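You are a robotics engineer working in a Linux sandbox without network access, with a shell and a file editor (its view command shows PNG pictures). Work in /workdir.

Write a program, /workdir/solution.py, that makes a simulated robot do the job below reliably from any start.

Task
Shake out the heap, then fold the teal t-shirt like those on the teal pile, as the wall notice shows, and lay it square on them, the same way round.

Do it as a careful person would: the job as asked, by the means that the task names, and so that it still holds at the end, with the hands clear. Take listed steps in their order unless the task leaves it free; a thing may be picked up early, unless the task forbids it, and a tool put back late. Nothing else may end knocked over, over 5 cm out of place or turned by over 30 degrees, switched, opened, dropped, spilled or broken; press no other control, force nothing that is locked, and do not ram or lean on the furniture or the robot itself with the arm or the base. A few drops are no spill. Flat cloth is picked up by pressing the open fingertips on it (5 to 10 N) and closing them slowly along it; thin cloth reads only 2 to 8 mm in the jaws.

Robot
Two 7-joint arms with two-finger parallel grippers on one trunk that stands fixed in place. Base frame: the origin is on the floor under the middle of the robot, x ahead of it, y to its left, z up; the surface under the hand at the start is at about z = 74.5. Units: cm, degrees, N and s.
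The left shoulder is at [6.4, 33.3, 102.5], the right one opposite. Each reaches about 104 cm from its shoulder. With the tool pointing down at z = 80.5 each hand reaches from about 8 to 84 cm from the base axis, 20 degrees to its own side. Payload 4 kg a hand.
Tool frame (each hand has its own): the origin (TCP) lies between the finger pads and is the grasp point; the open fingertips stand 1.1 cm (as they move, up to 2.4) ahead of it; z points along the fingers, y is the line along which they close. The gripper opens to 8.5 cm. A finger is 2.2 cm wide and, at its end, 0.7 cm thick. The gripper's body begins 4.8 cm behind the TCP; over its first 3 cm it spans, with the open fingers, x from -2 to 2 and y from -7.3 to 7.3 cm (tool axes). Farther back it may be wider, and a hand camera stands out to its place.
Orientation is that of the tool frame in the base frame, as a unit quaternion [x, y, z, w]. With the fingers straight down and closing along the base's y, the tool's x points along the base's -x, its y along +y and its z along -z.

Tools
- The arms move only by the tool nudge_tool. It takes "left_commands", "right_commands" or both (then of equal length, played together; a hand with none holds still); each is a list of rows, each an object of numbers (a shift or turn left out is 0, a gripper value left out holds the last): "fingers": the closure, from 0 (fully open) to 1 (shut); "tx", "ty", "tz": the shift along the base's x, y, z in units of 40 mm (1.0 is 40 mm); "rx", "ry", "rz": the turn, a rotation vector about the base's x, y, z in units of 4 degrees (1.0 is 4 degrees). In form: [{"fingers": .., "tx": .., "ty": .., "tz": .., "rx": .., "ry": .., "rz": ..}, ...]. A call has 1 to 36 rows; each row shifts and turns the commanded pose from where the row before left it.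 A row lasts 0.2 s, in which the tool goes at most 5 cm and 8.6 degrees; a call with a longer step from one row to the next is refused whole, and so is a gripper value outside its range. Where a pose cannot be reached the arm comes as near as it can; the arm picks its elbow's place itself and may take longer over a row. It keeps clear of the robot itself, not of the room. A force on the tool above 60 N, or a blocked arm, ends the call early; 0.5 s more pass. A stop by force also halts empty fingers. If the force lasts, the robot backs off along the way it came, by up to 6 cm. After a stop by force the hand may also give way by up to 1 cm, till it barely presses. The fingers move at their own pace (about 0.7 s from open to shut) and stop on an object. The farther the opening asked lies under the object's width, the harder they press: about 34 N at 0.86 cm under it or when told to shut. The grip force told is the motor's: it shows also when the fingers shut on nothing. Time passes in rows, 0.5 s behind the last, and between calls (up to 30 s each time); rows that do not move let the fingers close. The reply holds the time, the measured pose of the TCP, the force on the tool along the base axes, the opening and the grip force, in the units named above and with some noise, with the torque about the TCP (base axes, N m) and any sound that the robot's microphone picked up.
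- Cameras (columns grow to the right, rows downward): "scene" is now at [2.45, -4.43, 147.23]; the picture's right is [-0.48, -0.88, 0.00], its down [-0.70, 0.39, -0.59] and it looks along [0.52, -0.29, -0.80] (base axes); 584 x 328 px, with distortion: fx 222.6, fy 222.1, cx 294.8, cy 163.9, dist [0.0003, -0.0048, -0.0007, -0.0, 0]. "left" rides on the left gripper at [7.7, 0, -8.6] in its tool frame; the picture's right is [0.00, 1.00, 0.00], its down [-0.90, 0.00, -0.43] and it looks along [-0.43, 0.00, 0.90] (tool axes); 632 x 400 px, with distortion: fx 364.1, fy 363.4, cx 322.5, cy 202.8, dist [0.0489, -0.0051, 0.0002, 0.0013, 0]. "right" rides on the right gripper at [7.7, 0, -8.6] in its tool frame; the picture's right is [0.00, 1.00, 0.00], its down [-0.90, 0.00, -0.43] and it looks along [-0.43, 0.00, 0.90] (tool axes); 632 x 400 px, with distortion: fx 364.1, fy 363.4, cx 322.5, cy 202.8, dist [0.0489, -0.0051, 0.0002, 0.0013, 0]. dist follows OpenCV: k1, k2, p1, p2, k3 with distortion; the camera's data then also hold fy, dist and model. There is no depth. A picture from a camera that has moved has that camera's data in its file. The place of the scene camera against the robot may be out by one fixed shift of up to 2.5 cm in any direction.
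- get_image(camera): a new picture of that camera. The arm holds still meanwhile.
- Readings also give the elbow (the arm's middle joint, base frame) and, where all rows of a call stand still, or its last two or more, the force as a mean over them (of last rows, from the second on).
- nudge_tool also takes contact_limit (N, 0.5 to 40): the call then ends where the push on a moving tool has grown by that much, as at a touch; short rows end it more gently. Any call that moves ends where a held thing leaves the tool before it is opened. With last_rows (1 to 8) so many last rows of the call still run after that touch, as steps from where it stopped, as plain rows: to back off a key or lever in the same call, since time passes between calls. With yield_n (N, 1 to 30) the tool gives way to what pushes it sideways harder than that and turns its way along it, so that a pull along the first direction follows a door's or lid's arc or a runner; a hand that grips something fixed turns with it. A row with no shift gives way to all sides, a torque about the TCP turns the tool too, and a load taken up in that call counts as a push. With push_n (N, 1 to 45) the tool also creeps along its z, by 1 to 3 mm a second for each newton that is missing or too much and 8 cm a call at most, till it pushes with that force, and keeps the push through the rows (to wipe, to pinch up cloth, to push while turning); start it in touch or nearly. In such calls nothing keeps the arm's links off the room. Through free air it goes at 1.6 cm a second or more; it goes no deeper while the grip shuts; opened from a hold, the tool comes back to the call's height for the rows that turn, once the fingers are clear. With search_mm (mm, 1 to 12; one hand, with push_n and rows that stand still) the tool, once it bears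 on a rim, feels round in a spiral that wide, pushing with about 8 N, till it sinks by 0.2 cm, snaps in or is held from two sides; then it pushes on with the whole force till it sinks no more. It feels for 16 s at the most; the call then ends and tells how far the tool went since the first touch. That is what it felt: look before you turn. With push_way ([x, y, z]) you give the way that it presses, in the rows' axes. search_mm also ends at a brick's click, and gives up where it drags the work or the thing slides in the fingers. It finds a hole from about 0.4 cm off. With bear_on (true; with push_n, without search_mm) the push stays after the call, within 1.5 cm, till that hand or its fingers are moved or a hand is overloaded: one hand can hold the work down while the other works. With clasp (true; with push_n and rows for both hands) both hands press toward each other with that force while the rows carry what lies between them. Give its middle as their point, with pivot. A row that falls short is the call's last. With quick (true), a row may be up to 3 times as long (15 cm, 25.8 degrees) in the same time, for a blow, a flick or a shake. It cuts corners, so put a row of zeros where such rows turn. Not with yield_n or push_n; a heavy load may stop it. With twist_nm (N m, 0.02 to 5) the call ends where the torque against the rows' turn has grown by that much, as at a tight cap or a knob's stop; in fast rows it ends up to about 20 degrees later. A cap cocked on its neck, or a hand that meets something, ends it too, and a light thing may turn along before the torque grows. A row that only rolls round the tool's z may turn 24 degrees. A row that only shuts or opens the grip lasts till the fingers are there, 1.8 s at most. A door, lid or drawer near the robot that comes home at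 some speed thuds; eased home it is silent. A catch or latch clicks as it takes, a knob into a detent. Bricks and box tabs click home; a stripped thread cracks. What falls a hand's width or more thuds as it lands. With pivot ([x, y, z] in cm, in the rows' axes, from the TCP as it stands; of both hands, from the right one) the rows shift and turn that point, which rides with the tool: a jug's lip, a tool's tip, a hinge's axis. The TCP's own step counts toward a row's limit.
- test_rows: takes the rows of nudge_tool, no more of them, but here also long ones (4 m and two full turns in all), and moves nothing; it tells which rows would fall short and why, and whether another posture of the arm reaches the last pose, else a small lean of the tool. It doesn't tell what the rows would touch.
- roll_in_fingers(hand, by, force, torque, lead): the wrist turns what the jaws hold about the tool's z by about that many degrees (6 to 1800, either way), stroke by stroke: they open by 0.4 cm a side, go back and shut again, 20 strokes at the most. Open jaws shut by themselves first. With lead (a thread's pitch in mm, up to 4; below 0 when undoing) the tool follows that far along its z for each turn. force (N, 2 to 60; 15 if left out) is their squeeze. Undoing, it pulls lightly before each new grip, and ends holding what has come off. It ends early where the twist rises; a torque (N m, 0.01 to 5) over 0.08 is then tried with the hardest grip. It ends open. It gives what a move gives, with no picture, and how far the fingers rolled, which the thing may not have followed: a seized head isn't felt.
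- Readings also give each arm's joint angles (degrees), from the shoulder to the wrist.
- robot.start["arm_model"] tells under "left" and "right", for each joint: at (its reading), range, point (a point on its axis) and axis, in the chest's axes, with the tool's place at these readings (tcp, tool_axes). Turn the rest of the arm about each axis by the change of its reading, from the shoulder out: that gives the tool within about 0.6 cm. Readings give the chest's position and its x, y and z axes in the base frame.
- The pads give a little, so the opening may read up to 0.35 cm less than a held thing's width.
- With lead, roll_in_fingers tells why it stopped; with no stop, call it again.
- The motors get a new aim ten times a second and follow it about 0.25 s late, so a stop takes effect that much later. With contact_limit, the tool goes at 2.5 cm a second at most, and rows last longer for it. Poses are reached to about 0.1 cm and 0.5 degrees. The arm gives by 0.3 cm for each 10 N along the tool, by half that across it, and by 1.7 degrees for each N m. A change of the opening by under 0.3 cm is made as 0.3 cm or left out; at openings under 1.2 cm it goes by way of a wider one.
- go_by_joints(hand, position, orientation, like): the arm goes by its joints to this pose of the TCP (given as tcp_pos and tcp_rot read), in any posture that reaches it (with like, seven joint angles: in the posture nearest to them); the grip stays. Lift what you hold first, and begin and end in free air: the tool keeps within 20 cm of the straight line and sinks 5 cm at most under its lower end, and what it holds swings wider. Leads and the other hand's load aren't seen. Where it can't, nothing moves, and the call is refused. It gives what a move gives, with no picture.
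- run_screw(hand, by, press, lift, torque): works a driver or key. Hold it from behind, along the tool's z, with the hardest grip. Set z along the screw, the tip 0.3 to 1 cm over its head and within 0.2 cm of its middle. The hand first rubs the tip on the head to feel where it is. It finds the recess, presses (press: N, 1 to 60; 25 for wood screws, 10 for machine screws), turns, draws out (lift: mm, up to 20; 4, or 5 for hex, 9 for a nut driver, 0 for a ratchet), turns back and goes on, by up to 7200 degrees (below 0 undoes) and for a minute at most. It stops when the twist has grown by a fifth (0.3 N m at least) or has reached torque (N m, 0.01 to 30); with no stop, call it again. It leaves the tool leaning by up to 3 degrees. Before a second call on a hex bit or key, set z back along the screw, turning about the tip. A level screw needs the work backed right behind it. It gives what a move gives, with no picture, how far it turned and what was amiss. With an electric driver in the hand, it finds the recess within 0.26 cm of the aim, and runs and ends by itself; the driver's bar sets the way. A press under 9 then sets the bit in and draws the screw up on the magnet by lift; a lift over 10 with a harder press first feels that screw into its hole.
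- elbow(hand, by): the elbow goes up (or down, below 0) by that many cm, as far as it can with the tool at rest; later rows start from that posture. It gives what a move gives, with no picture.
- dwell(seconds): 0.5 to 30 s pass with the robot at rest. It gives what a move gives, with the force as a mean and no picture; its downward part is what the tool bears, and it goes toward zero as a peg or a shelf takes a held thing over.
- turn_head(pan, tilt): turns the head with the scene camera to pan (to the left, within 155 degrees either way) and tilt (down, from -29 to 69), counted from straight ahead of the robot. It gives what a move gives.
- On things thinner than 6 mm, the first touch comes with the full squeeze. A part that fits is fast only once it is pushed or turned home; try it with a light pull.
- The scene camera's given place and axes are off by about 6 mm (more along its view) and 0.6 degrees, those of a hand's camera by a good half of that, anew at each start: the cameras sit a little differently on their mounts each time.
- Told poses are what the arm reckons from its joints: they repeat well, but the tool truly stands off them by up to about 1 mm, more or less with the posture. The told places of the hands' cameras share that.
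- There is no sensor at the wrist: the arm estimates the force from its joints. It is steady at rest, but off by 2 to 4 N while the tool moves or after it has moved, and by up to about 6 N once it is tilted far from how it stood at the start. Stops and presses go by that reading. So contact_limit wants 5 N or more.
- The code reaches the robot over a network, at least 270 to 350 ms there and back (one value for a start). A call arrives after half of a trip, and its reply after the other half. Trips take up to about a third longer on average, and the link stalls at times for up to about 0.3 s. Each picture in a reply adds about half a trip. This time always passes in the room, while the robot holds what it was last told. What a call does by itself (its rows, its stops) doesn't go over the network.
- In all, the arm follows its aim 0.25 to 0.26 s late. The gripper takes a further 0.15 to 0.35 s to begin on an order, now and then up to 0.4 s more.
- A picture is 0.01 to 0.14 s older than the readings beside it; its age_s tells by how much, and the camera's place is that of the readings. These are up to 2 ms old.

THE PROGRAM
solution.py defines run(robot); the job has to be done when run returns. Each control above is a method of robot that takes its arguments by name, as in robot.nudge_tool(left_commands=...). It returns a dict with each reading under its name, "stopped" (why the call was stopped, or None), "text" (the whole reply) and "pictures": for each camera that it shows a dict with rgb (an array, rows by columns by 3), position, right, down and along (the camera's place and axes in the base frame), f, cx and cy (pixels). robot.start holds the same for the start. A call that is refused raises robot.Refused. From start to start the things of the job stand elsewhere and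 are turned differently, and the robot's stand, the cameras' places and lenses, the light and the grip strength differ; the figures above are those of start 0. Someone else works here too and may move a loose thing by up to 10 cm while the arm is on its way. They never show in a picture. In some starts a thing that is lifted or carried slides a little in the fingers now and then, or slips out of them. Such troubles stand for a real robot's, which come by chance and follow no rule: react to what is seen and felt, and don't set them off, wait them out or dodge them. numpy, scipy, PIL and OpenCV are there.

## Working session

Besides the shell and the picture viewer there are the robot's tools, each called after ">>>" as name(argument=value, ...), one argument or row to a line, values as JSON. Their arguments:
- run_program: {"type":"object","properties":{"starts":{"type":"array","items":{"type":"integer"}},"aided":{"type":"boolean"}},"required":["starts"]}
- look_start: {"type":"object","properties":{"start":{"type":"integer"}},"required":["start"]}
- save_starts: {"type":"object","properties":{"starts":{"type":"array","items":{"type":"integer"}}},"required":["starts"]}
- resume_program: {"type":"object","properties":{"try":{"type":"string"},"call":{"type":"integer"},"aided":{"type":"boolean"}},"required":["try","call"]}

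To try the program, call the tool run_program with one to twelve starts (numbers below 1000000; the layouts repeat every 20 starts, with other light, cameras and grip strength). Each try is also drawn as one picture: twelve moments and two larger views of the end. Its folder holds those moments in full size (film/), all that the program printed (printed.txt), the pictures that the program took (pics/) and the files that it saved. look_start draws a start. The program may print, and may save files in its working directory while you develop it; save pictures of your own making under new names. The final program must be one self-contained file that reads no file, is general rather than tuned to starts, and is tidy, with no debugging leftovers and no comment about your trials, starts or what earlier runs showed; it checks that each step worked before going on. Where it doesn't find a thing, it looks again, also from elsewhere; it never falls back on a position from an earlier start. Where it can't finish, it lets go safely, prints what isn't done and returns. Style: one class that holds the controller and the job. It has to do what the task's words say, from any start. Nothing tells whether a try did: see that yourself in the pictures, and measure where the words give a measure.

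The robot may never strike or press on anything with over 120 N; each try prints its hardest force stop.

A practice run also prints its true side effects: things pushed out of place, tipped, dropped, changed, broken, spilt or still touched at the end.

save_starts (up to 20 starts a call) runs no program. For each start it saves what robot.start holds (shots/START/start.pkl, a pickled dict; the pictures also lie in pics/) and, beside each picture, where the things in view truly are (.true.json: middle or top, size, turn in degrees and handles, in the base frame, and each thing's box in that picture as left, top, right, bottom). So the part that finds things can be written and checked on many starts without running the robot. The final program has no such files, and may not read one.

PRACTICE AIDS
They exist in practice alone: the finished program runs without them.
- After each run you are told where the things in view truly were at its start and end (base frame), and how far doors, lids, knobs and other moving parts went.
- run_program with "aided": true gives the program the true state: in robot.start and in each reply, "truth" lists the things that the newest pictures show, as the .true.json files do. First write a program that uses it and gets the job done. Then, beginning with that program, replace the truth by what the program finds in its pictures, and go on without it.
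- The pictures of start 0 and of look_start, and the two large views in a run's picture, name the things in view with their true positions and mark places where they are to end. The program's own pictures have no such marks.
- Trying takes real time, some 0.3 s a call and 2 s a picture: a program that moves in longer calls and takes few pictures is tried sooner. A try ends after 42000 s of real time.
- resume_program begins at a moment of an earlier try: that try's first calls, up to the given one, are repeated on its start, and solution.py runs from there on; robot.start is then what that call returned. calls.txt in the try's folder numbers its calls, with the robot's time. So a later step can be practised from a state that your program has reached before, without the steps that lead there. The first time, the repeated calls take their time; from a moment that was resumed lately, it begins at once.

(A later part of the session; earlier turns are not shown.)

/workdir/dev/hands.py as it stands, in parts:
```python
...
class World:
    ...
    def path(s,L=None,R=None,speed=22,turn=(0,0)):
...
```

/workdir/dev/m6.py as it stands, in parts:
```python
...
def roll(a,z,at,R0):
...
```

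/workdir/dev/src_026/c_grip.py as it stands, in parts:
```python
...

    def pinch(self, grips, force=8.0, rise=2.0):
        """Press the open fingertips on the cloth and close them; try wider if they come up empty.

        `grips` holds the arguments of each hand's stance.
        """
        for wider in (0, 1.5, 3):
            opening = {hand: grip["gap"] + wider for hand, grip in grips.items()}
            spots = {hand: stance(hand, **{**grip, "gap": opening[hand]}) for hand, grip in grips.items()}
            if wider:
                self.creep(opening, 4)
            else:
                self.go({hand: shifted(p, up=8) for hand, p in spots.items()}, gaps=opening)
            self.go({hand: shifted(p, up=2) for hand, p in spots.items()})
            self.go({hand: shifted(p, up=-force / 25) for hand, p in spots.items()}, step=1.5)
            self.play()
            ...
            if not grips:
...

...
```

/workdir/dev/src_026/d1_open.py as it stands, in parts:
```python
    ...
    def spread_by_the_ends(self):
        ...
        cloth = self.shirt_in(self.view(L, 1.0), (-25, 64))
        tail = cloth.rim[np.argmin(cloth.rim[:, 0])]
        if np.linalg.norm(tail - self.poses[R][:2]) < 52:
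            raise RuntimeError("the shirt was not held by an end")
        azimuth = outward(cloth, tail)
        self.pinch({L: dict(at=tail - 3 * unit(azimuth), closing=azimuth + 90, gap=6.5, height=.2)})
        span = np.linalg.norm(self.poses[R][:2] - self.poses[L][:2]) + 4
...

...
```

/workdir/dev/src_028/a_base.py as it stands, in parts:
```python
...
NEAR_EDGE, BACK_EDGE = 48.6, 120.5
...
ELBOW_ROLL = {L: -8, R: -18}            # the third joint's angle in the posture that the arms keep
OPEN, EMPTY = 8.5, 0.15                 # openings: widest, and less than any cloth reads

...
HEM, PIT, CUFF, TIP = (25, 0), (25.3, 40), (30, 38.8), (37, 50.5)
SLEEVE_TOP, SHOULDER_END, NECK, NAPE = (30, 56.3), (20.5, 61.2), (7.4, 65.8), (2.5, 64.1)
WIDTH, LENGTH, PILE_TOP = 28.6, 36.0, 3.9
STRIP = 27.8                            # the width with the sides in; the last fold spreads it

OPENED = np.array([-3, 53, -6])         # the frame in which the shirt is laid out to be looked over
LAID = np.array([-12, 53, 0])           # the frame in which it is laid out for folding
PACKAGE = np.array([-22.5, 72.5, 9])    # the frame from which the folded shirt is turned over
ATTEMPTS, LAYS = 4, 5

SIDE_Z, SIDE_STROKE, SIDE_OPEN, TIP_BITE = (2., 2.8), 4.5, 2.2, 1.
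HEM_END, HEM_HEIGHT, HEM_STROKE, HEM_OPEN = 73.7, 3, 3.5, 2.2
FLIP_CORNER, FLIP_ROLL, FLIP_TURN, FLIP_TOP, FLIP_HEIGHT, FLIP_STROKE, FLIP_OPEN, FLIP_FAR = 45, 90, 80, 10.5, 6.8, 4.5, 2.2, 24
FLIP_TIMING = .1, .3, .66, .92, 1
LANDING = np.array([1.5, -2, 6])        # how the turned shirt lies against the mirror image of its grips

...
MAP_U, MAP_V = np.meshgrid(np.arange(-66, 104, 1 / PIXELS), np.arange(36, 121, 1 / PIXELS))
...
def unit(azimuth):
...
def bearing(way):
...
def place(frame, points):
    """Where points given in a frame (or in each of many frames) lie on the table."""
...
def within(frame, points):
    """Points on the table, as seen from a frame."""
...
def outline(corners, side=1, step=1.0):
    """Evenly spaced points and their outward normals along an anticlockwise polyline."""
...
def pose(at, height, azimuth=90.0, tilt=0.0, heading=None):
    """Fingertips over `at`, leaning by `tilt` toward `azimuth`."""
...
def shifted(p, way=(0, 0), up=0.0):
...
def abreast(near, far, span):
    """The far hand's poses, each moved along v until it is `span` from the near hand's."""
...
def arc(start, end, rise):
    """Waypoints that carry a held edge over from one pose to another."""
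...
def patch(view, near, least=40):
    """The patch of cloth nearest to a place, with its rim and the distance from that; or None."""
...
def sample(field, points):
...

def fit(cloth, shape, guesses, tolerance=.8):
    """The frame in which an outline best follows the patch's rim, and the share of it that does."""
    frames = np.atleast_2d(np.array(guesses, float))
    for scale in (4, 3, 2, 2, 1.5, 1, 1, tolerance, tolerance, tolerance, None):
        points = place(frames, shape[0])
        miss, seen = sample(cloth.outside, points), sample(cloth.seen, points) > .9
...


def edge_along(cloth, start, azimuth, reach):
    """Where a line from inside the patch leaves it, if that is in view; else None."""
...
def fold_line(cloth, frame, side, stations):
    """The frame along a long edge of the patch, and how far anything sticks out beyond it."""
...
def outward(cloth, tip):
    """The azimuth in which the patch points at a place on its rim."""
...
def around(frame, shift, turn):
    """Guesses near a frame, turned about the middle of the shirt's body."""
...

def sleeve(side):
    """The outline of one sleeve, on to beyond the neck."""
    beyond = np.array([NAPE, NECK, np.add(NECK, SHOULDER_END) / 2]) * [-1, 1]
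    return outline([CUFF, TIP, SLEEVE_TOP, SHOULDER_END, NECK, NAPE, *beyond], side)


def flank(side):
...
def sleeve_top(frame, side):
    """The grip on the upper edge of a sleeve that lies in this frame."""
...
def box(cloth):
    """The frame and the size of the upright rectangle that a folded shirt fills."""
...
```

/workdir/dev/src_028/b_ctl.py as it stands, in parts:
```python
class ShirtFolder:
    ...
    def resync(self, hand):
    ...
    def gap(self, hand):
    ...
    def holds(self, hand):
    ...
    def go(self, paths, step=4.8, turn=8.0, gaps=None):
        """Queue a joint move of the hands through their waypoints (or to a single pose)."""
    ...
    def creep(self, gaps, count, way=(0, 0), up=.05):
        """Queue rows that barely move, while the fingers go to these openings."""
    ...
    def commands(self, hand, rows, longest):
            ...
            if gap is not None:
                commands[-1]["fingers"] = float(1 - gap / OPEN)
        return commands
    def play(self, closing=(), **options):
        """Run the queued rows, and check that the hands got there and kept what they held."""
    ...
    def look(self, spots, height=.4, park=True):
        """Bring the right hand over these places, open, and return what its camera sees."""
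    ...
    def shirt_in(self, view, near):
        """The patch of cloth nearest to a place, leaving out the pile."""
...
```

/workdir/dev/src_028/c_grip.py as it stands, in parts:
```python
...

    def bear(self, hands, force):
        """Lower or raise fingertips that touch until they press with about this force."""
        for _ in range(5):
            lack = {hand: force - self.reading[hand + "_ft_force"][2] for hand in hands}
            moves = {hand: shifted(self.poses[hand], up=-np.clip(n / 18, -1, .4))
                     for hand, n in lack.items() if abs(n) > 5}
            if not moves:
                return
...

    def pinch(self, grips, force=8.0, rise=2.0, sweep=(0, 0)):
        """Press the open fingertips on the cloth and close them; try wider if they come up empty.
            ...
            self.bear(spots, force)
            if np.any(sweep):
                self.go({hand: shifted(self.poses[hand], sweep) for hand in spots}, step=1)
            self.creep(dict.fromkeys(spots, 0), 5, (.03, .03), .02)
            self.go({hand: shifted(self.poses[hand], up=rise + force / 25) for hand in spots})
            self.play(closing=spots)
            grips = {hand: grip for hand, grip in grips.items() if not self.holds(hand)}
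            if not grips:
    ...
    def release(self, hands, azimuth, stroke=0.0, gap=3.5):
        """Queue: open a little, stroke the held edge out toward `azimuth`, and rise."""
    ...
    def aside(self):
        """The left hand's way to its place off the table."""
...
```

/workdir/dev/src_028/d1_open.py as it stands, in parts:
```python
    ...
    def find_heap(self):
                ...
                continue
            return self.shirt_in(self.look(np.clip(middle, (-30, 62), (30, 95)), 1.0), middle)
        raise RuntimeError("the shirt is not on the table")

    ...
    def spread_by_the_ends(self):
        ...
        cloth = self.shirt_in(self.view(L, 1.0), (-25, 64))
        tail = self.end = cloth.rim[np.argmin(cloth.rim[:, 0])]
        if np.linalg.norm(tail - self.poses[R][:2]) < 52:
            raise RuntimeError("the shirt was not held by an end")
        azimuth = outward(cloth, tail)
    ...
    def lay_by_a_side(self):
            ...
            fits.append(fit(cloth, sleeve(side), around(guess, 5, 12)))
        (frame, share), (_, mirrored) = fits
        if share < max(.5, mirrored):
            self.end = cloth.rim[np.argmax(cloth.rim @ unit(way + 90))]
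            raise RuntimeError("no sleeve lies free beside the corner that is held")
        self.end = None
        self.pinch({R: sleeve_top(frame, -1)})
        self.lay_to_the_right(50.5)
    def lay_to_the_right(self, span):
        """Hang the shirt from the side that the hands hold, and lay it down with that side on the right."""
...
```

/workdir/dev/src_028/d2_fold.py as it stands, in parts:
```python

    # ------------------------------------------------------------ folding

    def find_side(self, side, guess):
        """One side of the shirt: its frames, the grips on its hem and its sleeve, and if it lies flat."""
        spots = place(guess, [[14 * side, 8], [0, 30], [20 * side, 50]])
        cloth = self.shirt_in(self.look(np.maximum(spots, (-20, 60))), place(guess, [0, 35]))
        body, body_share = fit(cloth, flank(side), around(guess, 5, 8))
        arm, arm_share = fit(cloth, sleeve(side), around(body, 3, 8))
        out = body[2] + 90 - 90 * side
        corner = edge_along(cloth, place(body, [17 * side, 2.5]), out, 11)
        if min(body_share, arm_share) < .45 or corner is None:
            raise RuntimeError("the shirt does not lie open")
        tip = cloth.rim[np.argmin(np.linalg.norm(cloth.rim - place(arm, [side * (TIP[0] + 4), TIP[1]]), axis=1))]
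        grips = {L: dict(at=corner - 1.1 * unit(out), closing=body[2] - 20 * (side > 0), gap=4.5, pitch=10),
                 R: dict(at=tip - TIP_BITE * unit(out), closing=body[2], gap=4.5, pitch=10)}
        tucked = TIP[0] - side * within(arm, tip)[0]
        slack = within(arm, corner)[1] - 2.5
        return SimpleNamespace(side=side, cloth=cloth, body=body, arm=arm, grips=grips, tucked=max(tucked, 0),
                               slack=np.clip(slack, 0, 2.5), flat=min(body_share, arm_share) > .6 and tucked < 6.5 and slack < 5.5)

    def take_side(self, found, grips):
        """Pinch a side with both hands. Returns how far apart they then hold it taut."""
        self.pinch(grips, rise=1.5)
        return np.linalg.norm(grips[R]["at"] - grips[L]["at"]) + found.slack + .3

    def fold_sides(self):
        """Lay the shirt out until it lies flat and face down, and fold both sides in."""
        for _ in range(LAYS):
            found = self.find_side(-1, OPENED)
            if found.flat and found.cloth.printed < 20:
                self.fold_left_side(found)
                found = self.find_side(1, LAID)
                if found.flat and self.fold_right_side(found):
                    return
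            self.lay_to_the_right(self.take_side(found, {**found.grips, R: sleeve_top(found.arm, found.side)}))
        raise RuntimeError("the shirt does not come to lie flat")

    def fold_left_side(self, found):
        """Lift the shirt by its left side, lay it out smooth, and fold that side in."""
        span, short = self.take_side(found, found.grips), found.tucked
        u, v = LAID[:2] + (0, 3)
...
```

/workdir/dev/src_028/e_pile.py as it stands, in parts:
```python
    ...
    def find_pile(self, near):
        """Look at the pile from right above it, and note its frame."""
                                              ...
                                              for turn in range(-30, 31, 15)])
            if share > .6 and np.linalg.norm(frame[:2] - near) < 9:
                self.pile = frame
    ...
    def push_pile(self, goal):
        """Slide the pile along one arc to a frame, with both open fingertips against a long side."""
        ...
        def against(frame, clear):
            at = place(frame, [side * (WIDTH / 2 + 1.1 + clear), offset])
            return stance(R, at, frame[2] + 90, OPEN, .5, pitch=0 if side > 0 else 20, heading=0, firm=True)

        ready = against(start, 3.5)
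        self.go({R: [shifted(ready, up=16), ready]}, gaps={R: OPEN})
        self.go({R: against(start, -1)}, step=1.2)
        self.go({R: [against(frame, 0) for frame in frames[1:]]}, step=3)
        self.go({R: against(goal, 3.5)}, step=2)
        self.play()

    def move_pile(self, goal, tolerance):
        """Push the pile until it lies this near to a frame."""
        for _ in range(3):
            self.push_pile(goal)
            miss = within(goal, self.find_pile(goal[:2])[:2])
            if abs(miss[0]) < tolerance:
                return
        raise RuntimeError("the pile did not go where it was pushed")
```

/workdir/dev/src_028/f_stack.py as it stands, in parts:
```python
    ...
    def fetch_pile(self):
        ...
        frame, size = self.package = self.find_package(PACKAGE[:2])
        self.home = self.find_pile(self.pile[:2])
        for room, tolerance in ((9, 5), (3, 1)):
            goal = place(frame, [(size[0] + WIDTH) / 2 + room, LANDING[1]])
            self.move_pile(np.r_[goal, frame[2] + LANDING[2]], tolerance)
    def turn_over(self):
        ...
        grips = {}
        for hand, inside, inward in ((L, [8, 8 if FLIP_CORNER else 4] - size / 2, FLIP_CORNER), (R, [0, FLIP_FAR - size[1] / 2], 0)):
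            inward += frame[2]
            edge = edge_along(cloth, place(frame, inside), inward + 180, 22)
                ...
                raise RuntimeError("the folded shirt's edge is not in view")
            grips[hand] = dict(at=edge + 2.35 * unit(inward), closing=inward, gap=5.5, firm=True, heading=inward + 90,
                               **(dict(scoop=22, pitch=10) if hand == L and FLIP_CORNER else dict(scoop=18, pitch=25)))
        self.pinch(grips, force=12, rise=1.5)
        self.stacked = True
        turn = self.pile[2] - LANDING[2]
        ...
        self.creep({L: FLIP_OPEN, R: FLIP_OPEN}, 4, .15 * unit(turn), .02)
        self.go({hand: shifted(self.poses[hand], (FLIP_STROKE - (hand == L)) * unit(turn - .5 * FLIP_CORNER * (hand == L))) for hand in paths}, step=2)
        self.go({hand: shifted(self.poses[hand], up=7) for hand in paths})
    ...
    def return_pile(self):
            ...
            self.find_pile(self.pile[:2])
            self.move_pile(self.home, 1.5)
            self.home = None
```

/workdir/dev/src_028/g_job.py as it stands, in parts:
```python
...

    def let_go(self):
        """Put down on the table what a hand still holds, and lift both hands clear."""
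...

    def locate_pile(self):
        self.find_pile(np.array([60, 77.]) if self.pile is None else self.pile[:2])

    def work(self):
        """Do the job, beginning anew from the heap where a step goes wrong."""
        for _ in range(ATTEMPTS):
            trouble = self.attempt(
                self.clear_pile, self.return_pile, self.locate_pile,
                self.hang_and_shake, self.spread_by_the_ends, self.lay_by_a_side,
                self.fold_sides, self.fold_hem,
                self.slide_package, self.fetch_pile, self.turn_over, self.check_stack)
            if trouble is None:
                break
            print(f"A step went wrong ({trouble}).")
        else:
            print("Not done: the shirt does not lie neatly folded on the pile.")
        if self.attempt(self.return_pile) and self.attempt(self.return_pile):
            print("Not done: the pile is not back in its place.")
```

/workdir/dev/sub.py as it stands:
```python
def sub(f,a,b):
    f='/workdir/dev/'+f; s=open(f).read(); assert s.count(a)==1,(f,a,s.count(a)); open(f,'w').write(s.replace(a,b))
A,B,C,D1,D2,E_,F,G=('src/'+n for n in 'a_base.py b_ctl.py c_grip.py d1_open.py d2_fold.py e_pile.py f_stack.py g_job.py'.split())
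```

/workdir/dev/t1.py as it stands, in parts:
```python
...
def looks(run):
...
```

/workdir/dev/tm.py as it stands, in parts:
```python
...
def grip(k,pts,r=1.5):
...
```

```bash
cd /workdir/dev; cat st.py | head -60; cat z2.py | head -40; cat > e1.py <<'EOF'
from sub import *
sub(A,'OPEN, EMPTY = 8.5, 0.15 ','OPEN, EMPTY = 8.5, 0.1  ')
sub(A,'''STRIP = 27.8                            # the width with the sides in; the last fold spreads it
''','''STRIP = 26.0, 28.6                      # the widths at hem and shoulders with the sides in
''')
sub(A,'WIDTH, LENGTH, PILE_TOP = 28.6, 36.0, 3.9','WIDTH, LENGTH, PILE_TOP = 28.6, 36.5, 3.9')
sub(A,'LAID = np.array([-12, 53, 0])           #','LAID = np.array([-16, 53, -1])          #')
sub(A,'ATTEMPTS, LAYS = 4, 5','ATTEMPTS, LAYS, PATIENCE = 8, 3, 650    # no new attempt is begun after PATIENCE seconds')
sub(A,'''HEM_END, HEM_HEIGHT, HEM_STROKE, HEM_OPEN = 73.7, 3, 3.5, 2.2
FLIP_CORNER, FLIP_ROLL, FLIP_TURN, FLIP_TOP, FLIP_HEIGHT, FLIP_STROKE, FLIP_OPEN, FLIP_FAR = 45, 90, 80, 10.5, 6.8, 4.5, 2.2, 24
FLIP_TIMING = .1, .3, .66, .92, 1
''','''HEM_HEIGHT, HEM_STROKE, HEM_OPEN = 3, 3.5, 2.2
FLIP_ROLL, FLIP_TURN, FLIP_TOP, FLIP_HEIGHT, FLIP_STROKE, FLIP_OPEN, FLIP_FAR = 50, 80, 10.5, 6, 4.5, 2.2, 31
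FLIP_TIMING = .15, .45, .8, 1, 1
''')
sub(A,'''def fit(cloth, shape, guesses, tolerance=.8):
    """The frame in which an outline best follows the patch's rim, and the share of it that does."""
    frames = np.atleast_2d(np.array(guesses, float))
    for scale in (4, 3, 2, 2, 1.5, 1, 1, tolerance, tolerance, tolerance, None):
''','''def fit(cloth, shape, guesses, tolerance=.8, scales=(4, 3, 2, 2, 1.5, 1, 1, .8, .8, .8)):
    """The frame in which an outline best follows the patch's rim, and the share of it that does."""
    frames = np.atleast_2d(np.array(guesses, float))
    for scale in (*scales, None):
''')
sub(A,'''def sleeve(side):
    """The outline of one sleeve, on to beyond the neck."""
    beyond = np.array([NAPE, NECK, np.add(NECK, SHOULDER_END) / 2]) * [-1, 1]
    return outline([CUFF, TIP, SLEEVE_TOP, SHOULDER_END, NECK, NAPE, *beyond], side)
''','''def sleeve(side, cuff=(CUFF, TIP)):
    """The outline of one sleeve, on to beyond the neck."""
    beyond = np.array([NAPE, NECK, np.add(NECK, SHOULDER_END) / 2]) * [-1, 1]
    return outline([*cuff, SLEEVE_TOP, SHOULDER_END, NECK, NAPE, *beyond], side)
''')
sub(B,'commands[-1]["fingers"] = float(1 - gap / OPEN)','commands[-1]["fingers"] = float(np.clip(1 - gap / OPEN, 0, 1))')
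sub(C,'''        for _ in range(5):
            lack = {hand: force - self.reading[hand + "_ft_force"][2] for hand in hands}
            moves = {hand: shifted(self.poses[hand], up=-np.clip(n / 18, -1, .4))
                     for hand, n in lack.items() if abs(n) > 5}
''','''        lowest = {hand: self.poses[hand][2] - deeper for hand in hands}
        for _ in range(5):
            lack = {hand: force - self.reading[hand + "_ft_force"][2] for hand in hands}
            down = {hand: np.clip(n / 18, -1, self.poses[hand][2] - lowest[hand]) for hand, n in lack.items() if abs(n) > 5}
            moves = {hand: shifted(self.poses[hand], up=-by) for hand, by in down.items() if abs(by) > .1}
''')
sub(C,'def bear(self, hands, force):','def bear(self, hands, force, deeper=.4):')
sub(C,'def pinch(self, grips, force=8.0, rise=2.0, sweep=(0, 0)):','def pinch(self, grips, force=8.0, rise=2.0):')
sub(C,'''            if np.any(sweep):
                self.go({hand: shifted(self.poses[hand], sweep) for hand in spots}, step=1)
            self.creep(dict.fromkeys(spots, 0), 5, (.03, .03), .02)
            self.go({hand: shifted(self.poses[hand], up=rise + force / 25) for hand in spots})
            self.play(closing=spots)
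''','''            self.creep(dict.fromkeys(spots, 0), round(1.5 + max(opening.values())), (.03, .03), .015)
            self.go({hand: shifted(self.poses[hand], up=rise + force / 25) for hand in spots})
            self.play(closing=spots)
            if max(map(self.gap, spots)) > .85:
                self.creep(dict.fromkeys(spots, 0), 2)
                self.play(closing=spots)
''')
EOF
PYTHONPATH=. python3 e1.py
```

```text
"""st.py: groups of pictures per step.  groups(run) -> list of (step, attempt, [file numbers], lines)"""
from v2 import *
import re
def groups(run):
    fs=sorted(f for f in glob.glob(f'/workdir/runs/{run}/pics/*.png') if not os.path.basename(f).startswith('000'))
    out=[];k=0;step=None;att=0;cur=None
    for l in open(f'/workdir/runs/{run}/log.txt'):
        if l.startswith('== '):
            step=l.split()[1]; cur=None
            if step=='hang_and_shake': att+=1
        elif re.match(r'#\d+ pic',l):
            if k>=len(fs): break
            n=os.path.basename(fs[k])[:-4];k+=1
            if cur is None: cur=types.SimpleNamespace(step=step,att=att,pics=[],fits=[],lines=[],grips=[],run=run); out.append(cur)
            cur.pics.append(n); cur.lines.append(l)
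        elif l.startswith('   fit') or l.startswith('   box'):
            if out: out[-1].fits.append(l.strip())
        elif l.startswith('   grips'):
            if out: out[-1].grips+= [g[1] for g in eval(l[9:])]
            cur=None
        elif 'pinch' in l or 'push' in l: cur=None
    return out
def view(g,h=.4): return x.merged([x.top_view(pic(g.run,n),8.5,h) for n in g.pics if 'scene' not in n])
def frames(g): return [np.array(re.search(r'\[([^\]]*)\]',f).group(1).split(),float) for f in g.fits]
from z1 import *
k=int(sys.argv[1]); S=Sim(Lb=(1.9,1.6)[k-1]); S.flat(2.5,52,3,up=False); f=S.f; rel=f.release
def r(*a,**kw):
    f.play()
    for h in S.r.w.h: print('hand',h.p+2.4*h.R[:,2],'held',S.cl.M[h.ids,:2].round(1).tolist(),S.cl.X[h.ids].mean(0))
    print('tip',S.at((37,50.5),(25,0),(30,56.3),(25,20),(25,40))); S.snap('held',el=50); rel(*a,**kw); f.play(); print('after',S.at((37,50.5),(25,0),(30,56.3),(25,20),(25,40)))
f.release=r
zfold(S,'old',0,N0,F0,(-11,2)) if k==1 else zfold(S,'top',1,N0,F1,(-7,1))
RD.sheet(S.ims,6,f'o{k}.png')
```

```bash
cd /workdir/dev; cat > e2.py <<'EOF'
from sub import *
sub(D1,'''            return self.shirt_in(self.look(np.clip(middle, (-30, 62), (30, 95)), 1.0), middle)
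''','''            u, v = np.clip(middle, (-25, 62), (30, 95))
            cloth = self.shirt_in(self.look((u, v), 1.0), middle)
            if sample(cloth.seen, cloth.rim).mean() < .9:
                cloth = self.shirt_in(self.look([(u, 64), (u, 96)], 1.0), middle)
            return cloth
''')
sub(D1,'''        tail = self.end = cloth.rim[np.argmin(cloth.rim[:, 0])]
        if np.linalg.norm(tail - self.poses[R][:2]) < 52:
''','''        tail = cloth.rim[np.argmin(cloth.rim[:, 0])]
        if np.linalg.norm(tail - self.poses[R][:2]) < 52:
            self.let_go()
            self.end = tail
''')
sub(D1,'''        (frame, share), (_, mirrored) = fits
        if share < max(.5, mirrored):
            self.end = cloth.rim[np.argmax(cloth.rim @ unit(way + 90))]
            raise RuntimeError("no sleeve lies free beside the corner that is held")
        self.end = None
''','''        (frame, share), (mirrored, other_share) = fits
        if other_share > max(.5, share):
            self.let_go()
            self.end = place(mirrored, TIP)
        if share < max(.5, other_share):
            raise RuntimeError("no sleeve lies free beside the corner that is held")
''')
open('/workdir/dev/'+D2,'w').write('''
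    # ------------------------------------------------------------ folding

    def find_side(self, side, guess):
        """One side of the open shirt: the frames of its body and its sleeve, and the corner of its hem."""
        spots = place(guess, [[14 * side, 8], [0, 38], [20 * side, 50]])
        cloth = self.shirt_in(self.look(np.maximum(spots, (-20, 60))), place(guess, [0, 35]))
        body, body_share = fit(cloth, flank(side), around(guess, 5, 8))
        arm, _ = fit(cloth, sleeve(side), around(body, 3, 8))
        _, arm_share = fit(cloth, sleeve(side, cuff=()), arm, scales=(1, 1))
        corner = edge_along(cloth, place(body, [17 * side, 2.5]), body[2] + 90 - 90 * side, 11)
        self.end = place(guess, [TIP[0] * side, TIP[1]])
        if body_share < .45 or arm_share < .6 or corner is None:
            raise RuntimeError("the shirt does not lie open")
        return SimpleNamespace(side=side, cloth=cloth, body=body, arm=arm, corner=corner,
                               slack=within(arm, corner)[1] - 2.5, share=min(body_share, arm_share))

    def take_side(self, found, far=None):
        """Pinch a side at its hem and its sleeve. Returns how far apart the hands then hold it taut."""
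        turn = found.body[2]
        near = dict(at=found.corner - 1.1 * found.side * unit(turn), closing=turn - 20 * (found.side > 0), gap=4.5, pitch=10)
        far = far or sleeve_top(found.arm, found.side)
        self.pinch({L: near, R: far}, rise=1.5)
        return np.linalg.norm(far["at"] - near["at"]) + np.clip(found.slack, 0, 2.5) + .3

    def fold_sides(self):
        """Lay the shirt out until it lies flat and face down, and fold both sides in."""
        for _ in range(LAYS):
            found = self.find_side(-1, OPENED)
            if found.cloth.printed < 20:
                self.fold_left_side(found)
                found = self.find_side(1, LAID)
                if self.fold_right_side(found):
                    return
            self.lay_to_the_right(self.take_side(found))
        raise RuntimeError("the shirt does not come to lie flat")

    def fold_left_side(self, found):
        """Lift the shirt by its left side, lay it out smooth, and fold that side in."""
        span = self.take_side(found)
        u, v = LAID[:2] + (0, 3.5)
        near = [pose((u + 5, v), 25, 80, 30), pose((u + 19, v), 52, 72, 50), pose((u + 30, v), 60, 60, 58),
                pose((u + 29.5, v), 46, 60, 52), pose((u - 8, v), 9, 85, 20), pose((u - 20, v), 3.5, 90, 20)]
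        far = [pose((u - 1, 0), 29, 100, 45), pose((u + 22, 0), 61, 92, 65), pose((u + 40, 0), 68, 85, 70),
               pose((u + 27.5, 0), 53, 88, 55), pose((u - 10, 0), 14, 100, 45), pose((u - 21, 0), 6, 115, 52)]
        self.go(abreast(near, far, span))
        self.play()
        ends = abreast([pose((u - 4.5, v + .3), SIDE_Z[0], 90, 15)], [pose((u - 1, 0), SIDE_Z[1], 98, 40)], span - .3)
        self.go({hand: arc(self.poses[hand], ends[hand][0], rise) for hand, rise in ((L, 2), (R, 5))}, step=3.5)
        self.release((L, R), 0, stroke=SIDE_STROKE, gap=SIDE_OPEN)

    def fold_right_side(self, found):
        """Fold the other side in, if it lies flat and the first fold is straight and well placed."""
        cloth, arm = found.cloth, found.arm
        line, bulge = fold_line(cloth, found.body, -1, np.arange(4, 57, 2))
        halves = within(line, [found.body[:2], place(arm, [0, NAPE[1]])])[:, 0]
        tip = cloth.rim[np.argmin(np.linalg.norm(cloth.rim - place(arm, np.add(TIP, (4, 0))), axis=1))]
        tucked = TIP[0] - within(arm, tip)[0]
        if bulge > 2 or np.abs(halves - np.divide(STRIP, 2)).max() > 3 or tucked > 6.5 or found.slack > 5.5 or found.share < .65:
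            return False
        self.take_side(found, dict(at=tip - TIP_BITE * unit(line[2]), closing=line[2], gap=4.5, pitch=10))
        corner, tip = within(line, [found.corner, tip])
        rippled = np.clip(2 * PIT[0] - corner[0] - (LAID[0] - 1.15 - line[0]), 0, 4)    # hem that is not in view
        width = np.clip(halves[1] + STRIP[1] / 2, STRIP[1] - 1.3, STRIP[1] + 1.2)
        ends = {L: [2 * STRIP[0] + 7.7 - corner[0] - 1.5 * rippled, corner[1] + 1.5],
                R: [2 * width + 2 + TIP_BITE - tip[0], tip[1]]}
        paths = {}
        for hand, height, rise in ((L, SIDE_Z[0], 3), (R, SIDE_Z[1], 8)):
            lean_u, lean_v, heading = self.poses[hand][3:]
            paths[hand] = arc(self.poses[hand], np.r_[place(line, ends[hand]), height, -lean_u, lean_v, 180 - heading], rise)
        self.go(paths, step=3.5)
        self.release((L, R), line[2] + 180, stroke=SIDE_STROKE, gap=SIDE_OPEN)
        return True

    def find_strip(self):
        """The shirt with its sides in: its patch, the frame along its left edge and the grips on its hem."""
        cloth = self.shirt_in(self.look(place(LAID, [[0, 50], [0, 30], [0, 10]]), .8), place(LAID, [0, 33]))
        frame, size = box(cloth)
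        self.end = place(frame, size / 2)
        frame[:2] = place(frame, [0, -size[1] / 2])
        (left, right), bulges = zip(*(fold_line(cloth, frame, side, np.arange(4, 57, 2)) for side in (-1, 1)))
        widths = within(left, place(right, [[0, 4], [0, 56]]))[:, 0]
        if np.abs(widths - STRIP).max() > 3.5 or max(bulges) > 2.5 or abs(size[1] - NECK[1]) > 4:
            raise RuntimeError("the sides are not folded in neatly")
        hem, _ = fold_line(cloth, np.r_[place(left, [widths[0] / 2, 10]), left[2] + 90], -1 * 0 + 0, [])
        return cloth, left
''')
EOF
python3 - <<'EOF'
import re
s=open('/workdir/dev/e2.py').read()
i=s.index("        hem, _ = fold_line(cloth, np.r_[place(left")
s=s[:i]+"""        hem, _ = fold_line(cloth, np.r_[place(left, [widths[0] / 2, 10]), left[2] - 90], 1, np.arange(-9, 9.1, 1.5))
        grips = {}
        for hand, side in ((L, -1), (R, 1)):
            edge = edge_along(cloth, place(hem, [-3, 0]), hem[2] + 90 * side, 20)
            if edge is None:
                raise RuntimeError("the hem is not in view")
            along = side * np.clip(side * within(hem, edge)[1] - 2.5, 8, 13)
            edge = edge_along(cloth, place(hem, [-3, along]), hem[2], 6)
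            at = place(hem, [np.clip(0 if edge is None else within(hem, edge)[0], -1, 1) - .6, along])
            grips[hand] = dict(at=at, closing=left[2] + 90, gap=4, scoop=6, firm=True, heading=180)
        return cloth, left, grips

    def fold_hem(self):
        \"\"\"Draw the shirt nearer by its hem, see where the collar has come to, and lay the hem up.\"\"\"
        cloth, left, grips = self.find_strip()
        marks = {hand: within(left, grip["at"]) + (.3 * side, 0) for (hand, grip), side in zip(grips.items(), (-1, 1))}
        rim = within(left, cloth.rim)
        top = rim[:, 1].max()
        rim = np.roll(rim, -np.argmin(rim[:, 1]), axis=0)
        shoulders = outline(rim[rim[:, 1] > top - 18])
        self.pinch(grips)
        headings = {hand: self.poses[hand][5] for hand in grips}

        def over(frame, along, height, lean=0.0):
            return {hand: pose(place(frame, [mark[0], along(mark[1])]), height, 90, lean, headings[hand])
                    for hand, mark in marks.items()}

        stages = [over(left, lambda y: v - left[1] + y - np.mean([m[1] for m in marks.values()]), height, lean)
                  for v, height, lean in ((43, 9, 0), (29.5, 23, 0), (44, 25, 8), (52, 23, 20))]
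        self.go({hand: [stage[hand] for stage in stages] for hand in grips}, step=4)
        self.play()
        drawn = np.r_[place(left, [0, 83.5 - left[1] - top]), left[2]]
        view = self.view(L, .8)
        view.seen &= MAP_V > 64
        frame, share = fit(self.shirt_in(view, place(drawn, [14, top - 6])), shoulders, around(drawn, 3, 4))
        frame = frame if share > .6 else drawn
        fold = top + .75 - LENGTH
        stages = [over(frame, lambda y: 2 * fold - y - 2 - short, height, 10) for short, height in ((11, 16), (0, HEM_HEIGHT))]
        stages[-1][R][4] = -20
        self.go({hand: [stage[hand] for stage in stages] for hand in grips}, step=4)
        self.release((L, R), frame[2] + 90, stroke=HEM_STROKE, gap=HEM_OPEN)
''')
"""
open('/workdir/dev/e2.py','w').write(s)
EOF
PYTHONPATH=. python3 e2.py; sed -n 1,25p v2.py; grep -n "fold_hem\|== slide" -A1 ../runs/028_start26/log.txt | cut -c1-330 | head -40
```

```text
"""viewer for the final-style code: from v2 import *; x = module of src/*"""
import glob,json,types,os,sys
import numpy as np,cv2
from PIL import Image
x=types.ModuleType('x'); exec(''.join(open(f).read() for f in sorted(glob.glob('/workdir/dev/src/[a-y]*_*.py'))),x.__dict__)
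np.set_printoptions(precision=1,suppress=True,linewidth=170)
def pic(run,n):
    f=glob.glob(f'/workdir/runs/{run}/pics/{n:03d}_*.png') if isinstance(n,int) else [f'/workdir/runs/{run}/pics/{n}.png']
    p=json.load(open(f[0][:-4]+'.json')); p['rgb']=np.array(Image.open(f[0]).convert('RGB')); return p
def draw(v,box,pts=(),sc=2,label='',grid=True):
    im=np.where(v.seen[...,None],v.rgb,v.rgb*.4); im=(255*(im/255)**.75).clip(0,255).astype(np.uint8)
    c=lambda p:(np.asarray(p)-x.MAP_CORNER)*x.PIXELS
    (a,b),(d,e)=c((box[0],box[2])).astype(int),c((box[1],box[3])).astype(int); im=cv2.resize(im[b:e,a:d],None,fx=sc,fy=sc,interpolation=cv2.INTER_CUBIC)[::-1].copy()
    q=lambda p:(int((p[0]-box[0])*4*sc+sc/2),int(im.shape[0]-(p[1]-box[2])*4*sc-sc/2))
    if grid:
        for u in range(-60,100,10): cv2.line(im,q((u,box[2])),q((u,box[2]+1)),(0,0,0)); cv2.putText(im,str(u),q((u,box[2]+1)),0,.35,(0,0,0))
        for w in range(40,121,10): cv2.line(im,q((box[0],w)),q((box[0]+1,w)),(0,0,0)); cv2.putText(im,str(w),q((box[0]+1,w)),0,.35,(0,0,0))
    for k,P in enumerate(pts):
        P=np.atleast_2d(P)
        for p in P: cv2.circle(im,q(p),1 if len(P)>8 else 3,[(255,0,0),(255,255,0),(255,0,255),(255,255,255)][k%4],-1)
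    cv2.putText(im,label,(30,12),0,.45,(0,0,160)); return im
def sheet(ims,cols,out='/workdir/dev/o.png'):
    h=max(i.shape[0] for i in ims); w=max(i.shape[1] for i in ims); S=np.zeros((h*-(-len(ims)//cols),w*cols,3),np.uint8)
    for k,i in enumerate(ims): S[k//cols*h:k//cols*h+i.shape[0],k%cols*w:k%cols*w+i.shape[1]]=i
    Image.fromarray(S).save(out)
73:== fold_hem
74:#46[145.0|4669] look<fold_hem(35) L[-28.  38.  16.] F[-1  2 -1] g2.24 q39,31,-8,90,4,44,2 R[-12.   96.9  50.9] F[ 1  2 -1] g8.51 q-16,37,-8,28,23,74,-31
75-#47 pic right shirt [[-8.2, 49.9, 1.1], [-20.3, 53.0, 1.9], [-10.4, 102.3, 1.5], [-21.3, 101.9, 1.7]] neck [ -7.8 115.5   0.2] open 0.52 top 4.3
76:#48[147.4|4678] look<fold_hem(5) R[-12.   77.   51.1] F[0 1 0] g8.51
77-#49 pic right
78:#50[150.0|4686] look<fold_hem(5) R[-12.   57.   50.9] F[0 2 0] g8.51
79-#51 pic right
80:   box fold_hem [-11.8  83.8  -2.5] [27.86, 66.75]
81-   fold_line <genexpr> [-27.5  51.1  -3. ] 0.36
--
84:#52[154.8|4729] pinch<fold_hem(16) L[-25.3  53.8   0.2] F[-2  1  4] g4.03 q51,70,14,38,-15,67,-83 R[-1.1 51.6  0. ] F[ 1 -1 11] g4.13 q-3,32,-3,134,29,12,14
85:#53[156.9|4846] pinch<fold_hem(6) L[-25.3  53.9   1.8] F[-1  2 -1] g0.38 R[-1.  51.7  1.8] F[0 2 0] g0.16
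86:== slide_package
87-#54[162.9|5214] look<find_package(25) L[-24.7  74.1   3.2] F[-2  2 -1] g2.21 q50,78,14,28,-19,34,-82 R[ 0.1 74.2  3.1] F[ 0 -2  3] g2.18 q-31,56,-8,67,0,76,68
```

```bash
cd /workdir/dev; for k in 18 20 26; do awk '/== check_stack/{f=1} f' ../runs/028_start$k/log.txt | awk '/== return_pile/{f=1} f' | sed 's/shirt \[\[.*top/top/' | cut -c1-170 | head -24; echo; done; sed -n 4,9p ../runs/028_start18/log.txt | sed 's/shirt \[\[.*top/top/'| cut -c1-150; grep "find_package" ../runs/028_start{18,20,26}/log.txt | grep box | cut -c1-120
```

```text
== return_pile
#90[259.8|7374] look<find_pile(4) R[10.3 66.2 51. ] F[1 2 0] g8.53
#91 pic right top 8.4
   fit find_pile [10.6 72.  12.4] 0.64
#92[265.4|7465] push_pile<move_pile(19) R[ 0.3 69.8 -0.4] F[ 0 -1  0] g8.53 q-4,48,6,95,18,48,-129
#93[270.8|7722] push_pile<move_pile(19) R[42.1 87.5 -0.3] F[1 0 0] g8.53 q-52,62,9,61,14,59,-100
#94[276.0|7735] look<find_pile(17) R[59.4 78.4 50.9] F[1 0 0] g8.53 q-92,31,-18,29,7,91,36
#95 pic right top 8.3
   fit find_pile [ 57.8  77.5 -39.8] 0.67

== return_pile
#114[334.6|8755] look<find_pile(4) R[11.7 68.3 51. ] F[-2  0  0] g8.48
#115 pic right top 9.1
   fit find_pile [11.  74.2 15.2] 0.7
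#116[340.2|8821] push_pile<move_pile(19) R[ 3.1 74.9 -0.3] F[-1 -1 -2] g8.48 q-10,50,8,90,18,48,-120
#117[345.0|8980] push_pile<move_pile(19) R[48.4 80.9 -0.3] F[2 0 1] g8.48 q-58,55,10,78,17,44,-89
#118[349.2|9003] look<find_pile(16) R[65.8 70.7 50.9] F[ 0 -2  0] g8.48 q-104,31,-20,29,3,93,46
#119 pic right top 9.1
   fit find_pile [65.1 76.  -6.4] 0.71

== return_pile
#90[251.4|7181] look<find_pile(4) R[11.6 68.6 50.9] F[ 1  2 -1] g8.51
#91 pic right top 8.9
   fit find_pile [11.7 73.2 22.1] 0.66
#92[259.7|7401] push_pile<move_pile(33) R[37.2 83.7 -0.4] F[1 0 0] g8.51 q-44,53,14,84,14,39,-85
#93[263.3|7442] look<find_pile(14) R[54.6 78.1 51. ] F[ 1  2 -2] g8.51 q-84,30,-8,28,2,96,35
#94 pic right top 8.7
   fit find_pile [54.6 85.5  8. ] 0.63

== return_pile
#2[7.6|24] look<find_pile(26) L[-28.1  38.1  16. ] F[ 1  1 -2] g8.53 q57,31,21,90,-18,46,21 R[60.1 71.  50.9] F[ 2 -1 -1] g8.53 q-90,29,8,29,-13,100,4
#3 pic right top 14.4
#4[10.1] joints left like[39. 30. -8. 90.  8. 46. 21.] q[45. 31.  2. 90. -3. 44.  9.] None
#5[12.4] joints right like[-99.  29. -18.  29.  18. 100.  46.] q[-99.  30. -21.  28.   6. 100.  40.] None
   fit find_pile [ 59.6  84.2 -13. ] 0.84
../runs/028_start18/log.txt:   box find_package [-16.8  66.2  -4. ] [31.67, 36.54]
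../runs/028_start18/log.txt:   box find_package [-22.   71.6   5.5] [31.93, 36.57]
../runs/028_start20/log.txt:   box find_package [-14.5  66.3  -2. ] [30.14, 34.22]
../runs/028_start20/log.txt:   box find_package [-21.5  71.9   8. ] [30.51, 34.37]
../runs/028_start26/log.txt:   box find_package [-15.   66.2   2. ] [31.52, 37.57]
../runs/028_start26/log.txt:   box find_package [-21.8  71.9   8. ] [31.59, 37.89]
```

```bash
cd /workdir/dev; cat > e3.py <<'EOF'
from sub import *
s=open(D2).read(); i=s.index('    def fold_hem(self):')
open(D2,'w').write(s[:i]+'''    def fold_hem(self):
        """Draw the shirt nearer by its hem, see where the collar has come to, and lay the hem up."""
        cloth, left, grips = self.find_strip()
        rim = within(left, cloth.rim)
        rim, top = np.roll(rim, -np.argmin(rim[:, 1]), axis=0), rim[:, 1].max()
        shoulders = outline(rim[rim[:, 1] > top - 18])
        marks = {hand: within(left, grips[hand]["at"]) + (apart, 0) for hand, apart in ((L, -.3), (R, .3))}
        start = (grips[L]["at"][1] + grips[R]["at"][1]) / 2
        self.pinch(grips)
        self.go({hand: [pose(place(left, mark + (0, v - start)), height, 90, lean, self.poses[hand][5])
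                        for v, height, lean in ((43, 9, 0), (29.5, 23, 0), (44, 25, 8), (52, 23, 20))]
                 for hand, mark in marks.items()}, step=4)
        self.play()

        expected = np.r_[place(left, [0, 83.5 - left[1] - top]), left[2]]
        view = self.view(L, .8)
        view.seen &= MAP_V > 64
        frame, share = fit(self.shirt_in(view, place(expected, [WIDTH / 2, top - 6])), shoulders, around(expected, 3, 4))
        if share < .6:
            frame = expected
        fold = top - .75 - LENGTH
        self.go({hand: [pose(place(frame, [x, 2 * fold - 2 - y - short]), height, 90, lean, self.poses[hand][5])
                        for short, height, lean in ((11.5, 16, 10), (0, HEM_HEIGHT, 0 if hand == L else -20))]
                 for hand, (x, y) in marks.items()}, step=4)
        self.release((L, R), frame[2] + 90, stroke=HEM_STROKE, gap=HEM_OPEN)
''')
sub(A,'LANDING = np.array([1.5, -2, 6])        #','LANDING = np.array([.5, -1.7, 4])       #')
sub(E_,'if share > .6 and','if share > .5 and')
sub(E_,'pitch=0 if side > 0 else 20','pitch=0 if side > 0 else 35')
sub(E_,'''        self.go({R: [shifted(ready, up=16), ready]}, gaps={R: OPEN})
        self.go({R: against(start, -1)}, step=1.2)
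        self.go({R: [against(frame, 0) for frame in frames[1:]]}, step=3)
        self.go({R: against(goal, 3.5)}, step=2)
        self.play()

    def move_pile(self, goal, tolerance):
        """Push the pile until it lies this near to a frame."""
        for _ in range(3):
            self.push_pile(goal)
            miss = within(goal, self.find_pile(goal[:2])[:2])
            if abs(miss[0]) < tolerance:
                return
        raise RuntimeError("the pile did not go where it was pushed")
''','''        self.go({R: [shifted(ready, up=16), shifted(ready, up=4.5)]}, gaps={R: OPEN})
        self.play()
        self.go({R: ready})
        self.play(contact_limit=15)
        if self.poses[R][2] > ready[2] + 1.5:           # the fingers came down on something
            return self.find_pile(start[:2])
        self.go({R: against(start, -1)}, step=1.2)
        self.go({R: [against(frame, 0) for frame in frames[1:]]}, step=3)
        self.go({R: against(goal, 3.5)}, step=2)
        self.play()
        return self.find_pile(goal[:2])

    def move_pile(self, goal, tolerance):
        """Push the pile until it lies near a frame: within `tolerance` across, along and in turn."""
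        for _ in range(6):
            miss = np.r_[within(goal, self.pile[:2]), self.pile[2] - goal[2]]
            if np.all(np.abs(miss) < tolerance):
                return
            if abs(miss[0]) < max(1.5 * abs(miss[1]), abs(miss[2]) / 3):     # too near to steer: take a new run
                self.push_pile(np.r_[place(self.pile, [12 if goal[0] < 40 else -12, 0]), self.pile[2]])
            elif abs(miss[0]) > 30 and self.stacked:
                self.push_pile(np.r_[(self.pile + goal)[:2] / 2, (self.pile[2] + 2 * bearing(goal - self.pile) + goal[2]) / 4])
            else:
                self.push_pile(goal)
        raise RuntimeError("the pile did not go where it was pushed")
''')
sub(F,'''        self.home = self.find_pile(self.pile[:2])
        for room, tolerance in ((9, 5), (3, 1)):
''','''        self.home = self.find_pile(self.pile[:2])
        for room, tolerance in ((10, (5, 3, 10)), (3, (1, 2, 5))):
''')
sub(F,'''        for hand, inside, inward in ((L, [8, 8 if FLIP_CORNER else 4] - size / 2, FLIP_CORNER), (R, [0, FLIP_FAR - size[1] / 2], 0)):
''','''        for hand, inside, inward, scoop, pitch in ((L, 8 - size / 2, 45, 22, 10), (R, [0, FLIP_FAR - size[1] / 2], 0, 18, 25)):
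''')
sub(F,'''heading=inward + 90,
                               **(dict(scoop=22, pitch=10) if hand == L and FLIP_CORNER else dict(scoop=18, pitch=25)))
        self.pinch(grips, force=12, rise=1.5)
''','''heading=inward + 90,
                               scoop=scoop, pitch=pitch)
        self.pinch(grips, force=9, rise=1.5)
''')
sub(F,'.5 * FLIP_CORNER * (hand == L)','22 * (hand == L)')
sub(F,'''            self.move_pile(self.home, 1.5)
''','''            self.move_pile(self.home, (2, 2.5, 10))
''')
s=open(G).read(); i=s.index('    def let_go(self):'); j=s.index('    def locate_pile')
s=s[:i]+'''    def let_go(self, hands=(L, R)):
        """Open these hands and lift them clear."""
        self.creep({hand: np.clip(self.gap(hand), 4.5, OPEN) for hand in hands}, 5)
        self.go({hand: shifted(self.poses[hand], up=max(0, 12 - self.poses[hand][2])) for hand in hands})
        if L in hands:
            self.go({L: self.aside()})
        self.play(closing=hands)

    def lay_aside(self):
        """Draw out on the table what a hand still holds, and note where a sleeve is to be expected."""
        if self.stacked:
            return
        if self.holds(R):
            self.let_go([L])
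            self.go({R: [shifted(self.poses[R], up=max(0, 30 - self.poses[R][2])),
                         pose((-30, 96), 58, 125, 72), pose((-32, 62), 6, 110, 20)]})
            self.end = np.array([-32, 62])
        elif self.holds(L):
            self.let_go([R])
            self.go({R: pose((40, 72), 45, 70, 20)})
            self.go({L: [pose((-5, 60), 58, 75, 58), pose((-42, 58), 6, 100, 20)]})
            self.end = np.array([35, 64])
        self.play()

    def clear_pile(self):
        """Take the shirt off the pile again, if it lies there: by an end that trails, or by a shoulder."""
        if not self.stacked:
            return
        cloth = patch(self.look(self.pile[:2] - (8, 0), 2), self.pile[:2], least=300)
        if cloth is None:
            raise RuntimeError("the pile is not in view")
        beyond = (np.abs(within(self.pile, cloth.rim)) - (WIDTH / 2, LENGTH / 2)).max(1) * (cloth.rim[:, 1] > NEAR_EDGE + 2)
        if beyond.max() > 8:
            tip = cloth.rim[np.argmax(beyond)]
            grip = dict(at=tip - 3 * unit(outward(cloth, tip)), closing=outward(cloth, tip) + 90, height=.4)
        else:
            grip = dict(at=place(self.pile, [-9, 12]), closing=self.pile[2] + 90, height=PILE_TOP + .5)
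        self.pinch({R: dict(grip, gap=6)})
        self.stacked = False
        self.lay_aside()
        self.let_go()

    def attempt(self, *steps):
        """Take these steps in turn. Returns what went wrong, with the hands free, or None."""
        try:
            for step in steps:
                step()
            return None
        except (RuntimeError, self.robot.Refused) as error:
            trouble = f"{step.__name__.replace('_', ' ')}: {error}"
        for remedy in (self.lay_aside, self.let_go, self.let_go):
            self.rows = []
            for hand in (L, R):
                self.resync(hand)
            try:
                remedy()
            except (RuntimeError, self.robot.Refused):
                continue
            if remedy == self.let_go:
                break
        return trouble

'''+s[j:]
s=s[:s.index('    def work(self):')]+'''    def work(self):
        """Do the job, beginning anew from the heap where a step goes wrong."""
        for _ in range(ATTEMPTS):
            trouble = self.attempt(
                self.clear_pile, self.return_pile, self.locate_pile,
                self.hang_and_shake, self.spread_by_the_ends, self.lay_by_a_side,
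                self.fold_sides, self.fold_hem,
                self.slide_package, self.fetch_pile, self.turn_over, self.check_stack)
            if trouble is None:
                break
            print(f"A step went wrong ({trouble}).")
            if self.reading["t"] > PATIENCE:
                break
        if trouble:
            print("Not done: the shirt does not lie neatly folded on the pile.")
        if self.attempt(self.return_pile) and self.attempt(self.return_pile):
            print("Not done: the pile is not back in its place.")
'''
open(G,'w').write(s)
EOF
PYTHONPATH=. python3 e3.py
cat > q2.py <<'EOF'
from t1 import *
for r in sorted(glob.glob('/workdir/runs/028_start*')):
    r=os.path.basename(r)
    for g in looks(r):
        if g.step!='find_side': continue
        side=1 if g.prev=='fold_left_side' else -1; guess=np.array([-12,53,0.]) if side>0 else x.OPENED
        c=x.patch(view(g),x.place(guess,[0,35])); body,bs=x.fit(c,x.flank(side),x.around(guess,5,8)); arm,a0=x.fit(c,x.sleeve(side),x.around(body,3,8)); _,a1=x.fit(c,x.sleeve(side,cuff=()),arm,scales=(1,1))
        P=x.place(arm,x.sleeve(side,cuff=())[0]); print(r[9:],g.call,side,f'body {bs:.2f} arm {a0:.2f} upper {a1:.2f} seen {x.sample(c.seen,P).mean():.2f} dturn {arm[2]-body[2]:.0f}',flush=True)
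EOF
time python3 q2.py
```

```text
16 24 -1 body 0.91 arm 0.73 upper 0.70 seen 0.90 dturn 2
16 35 1 body 0.99 arm 0.66 upper 0.60 seen 1.00 dturn 8
16 49 -1 body 0.81 arm 0.77 upper 0.63 seen 0.60 dturn -11
16 59 1 body 0.63 arm 0.61 upper 0.57 seen 1.00 dturn 12
16 70 -1 body 0.95 arm 0.75 upper 0.75 seen 0.82 dturn -16
16 79 -1 body 0.97 arm 0.74 upper 0.68 seen 0.56 dturn -7
16 89 -1 body 0.92 arm 0.54 upper 0.50 seen 0.59 dturn -7
17 28 -1 body 0.97 arm 0.76 upper 0.72 seen 0.68 dturn 2
17 38 1 body 0.89 arm 0.67 upper 0.62 seen 1.00 dturn 12
18 27 -1 body 0.86 arm 0.81 upper 0.81 seen 0.82 dturn 1
18 38 1 body 0.98 arm 0.90 upper 0.92 seen 1.00 dturn -3
19 64 -1 body 0.96 arm 0.69 upper 0.62 seen 0.66 dturn 2
19 75 1 body 0.96 arm 0.37 upper 0.27 seen 1.00 dturn 8
20 28 -1 body 0.98 arm 0.91 upper 0.92 seen 0.78 dturn -4
20 38 1 body 0.97 arm 0.92 upper 0.90 seen 1.00 dturn 3
20 49 -1 body 0.89 arm 0.90 upper 0.94 seen 0.96 dturn -2
20 59 1 body 0.89 arm 0.95 upper 0.95 seen 1.00 dturn 7
21 23 -1 body 0.98 arm 0.78 upper 0.80 seen 0.68 dturn -0
21 33 1 body 0.98 arm 0.43 upper 0.42 seen 1.00 dturn 9
21 61 -1 body 0.65 arm 0.28 upper 0.25 seen 0.83 dturn -6
22 27 -1 body 0.92 arm 0.83 upper 0.81 seen 0.77 dturn 1
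22 37 1 body 0.99 arm 0.66 upper 0.55 seen 1.00 dturn 11
23 31 -1 body 0.93 arm 0.78 upper 0.68 seen 0.55 dturn -6
23 41 -1 body 0.99 arm 0.72 upper 0.69 seen 0.57 dturn -6
23 50 -1 body 0.99 arm 0.78 upper 0.65 seen 0.50 dturn 2
23 60 1 body 0.65 arm 0.50 upper 0.66 seen 1.00 dturn 19
23 70 -1 body 0.86 arm 0.51 upper 0.45 seen 1.00 dturn -19
23 79 -1 body 0.68 arm 0.71 upper 0.73 seen 0.64 dturn 3
26 27 -1 body 0.94 arm 0.82 upper 0.81 seen 0.79 dturn -2
26 38 1 body 0.94 arm 0.97 upper 0.95 seen 1.00 dturn 2
28 26 -1 body 0.96 arm 0.87 upper 0.93 seen 0.76 dturn 4
28 35 -1 body 0.98 arm 0.74 upper 0.82 seen 0.70 dturn 6
28 44 -1 body 0.88 arm 0.59 upper 0.70 seen 0.90 dturn -11
28 54 -1 body 0.97 arm 0.69 upper 0.52 seen 0.57 dturn 12
28 63 -1 body 0.92 arm 0.65 upper 0.76 seen 0.69 dturn -1
28 73 1 body 0.63 arm 0.72 upper 0.67 seen 1.00 dturn -2
32 27 -1 body 0.96 arm 0.86 upper 0.88 seen 0.82 dturn -2
32 39 1 body 0.94 arm 0.94 upper 0.97 seen 1.00 dturn 0
32 49 -1 body 0.98 arm 0.71 upper 0.61 seen 1.00 dturn 2
32 60 1 body 0.91 arm 0.34 upper 0.33 seen 1.00 dturn 12
33 25 -1 body 0.84 arm 0.77 upper 0.74 seen 0.70 dturn -3
33 35 -1 body 0.77 arm 0.72 upper 0.76 seen 0.80 dturn -8
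33 44 -1 body 0.60 arm 0.66 upper 0.74 seen 0.56 dturn -4
33 53 -1 body 0.90 arm 0.58 upper 0.54 seen 0.52 dturn 2
33 63 -1 body 0.83 arm 0.51 upper 0.48 seen 0.50 dturn -6
33 95 -1 body 0.72 arm 0.71 upper 0.63 seen 0.66 dturn -2
33 106 -1 body 0.98 arm 0.65 upper 0.56 seen 0.87 dturn 2
33 115 -1 body 0.88 arm 0.00 upper 0.00 seen 0.00 dturn -8
real	0m10.556s
user	0m10.192s
sys	0m0.801s
```

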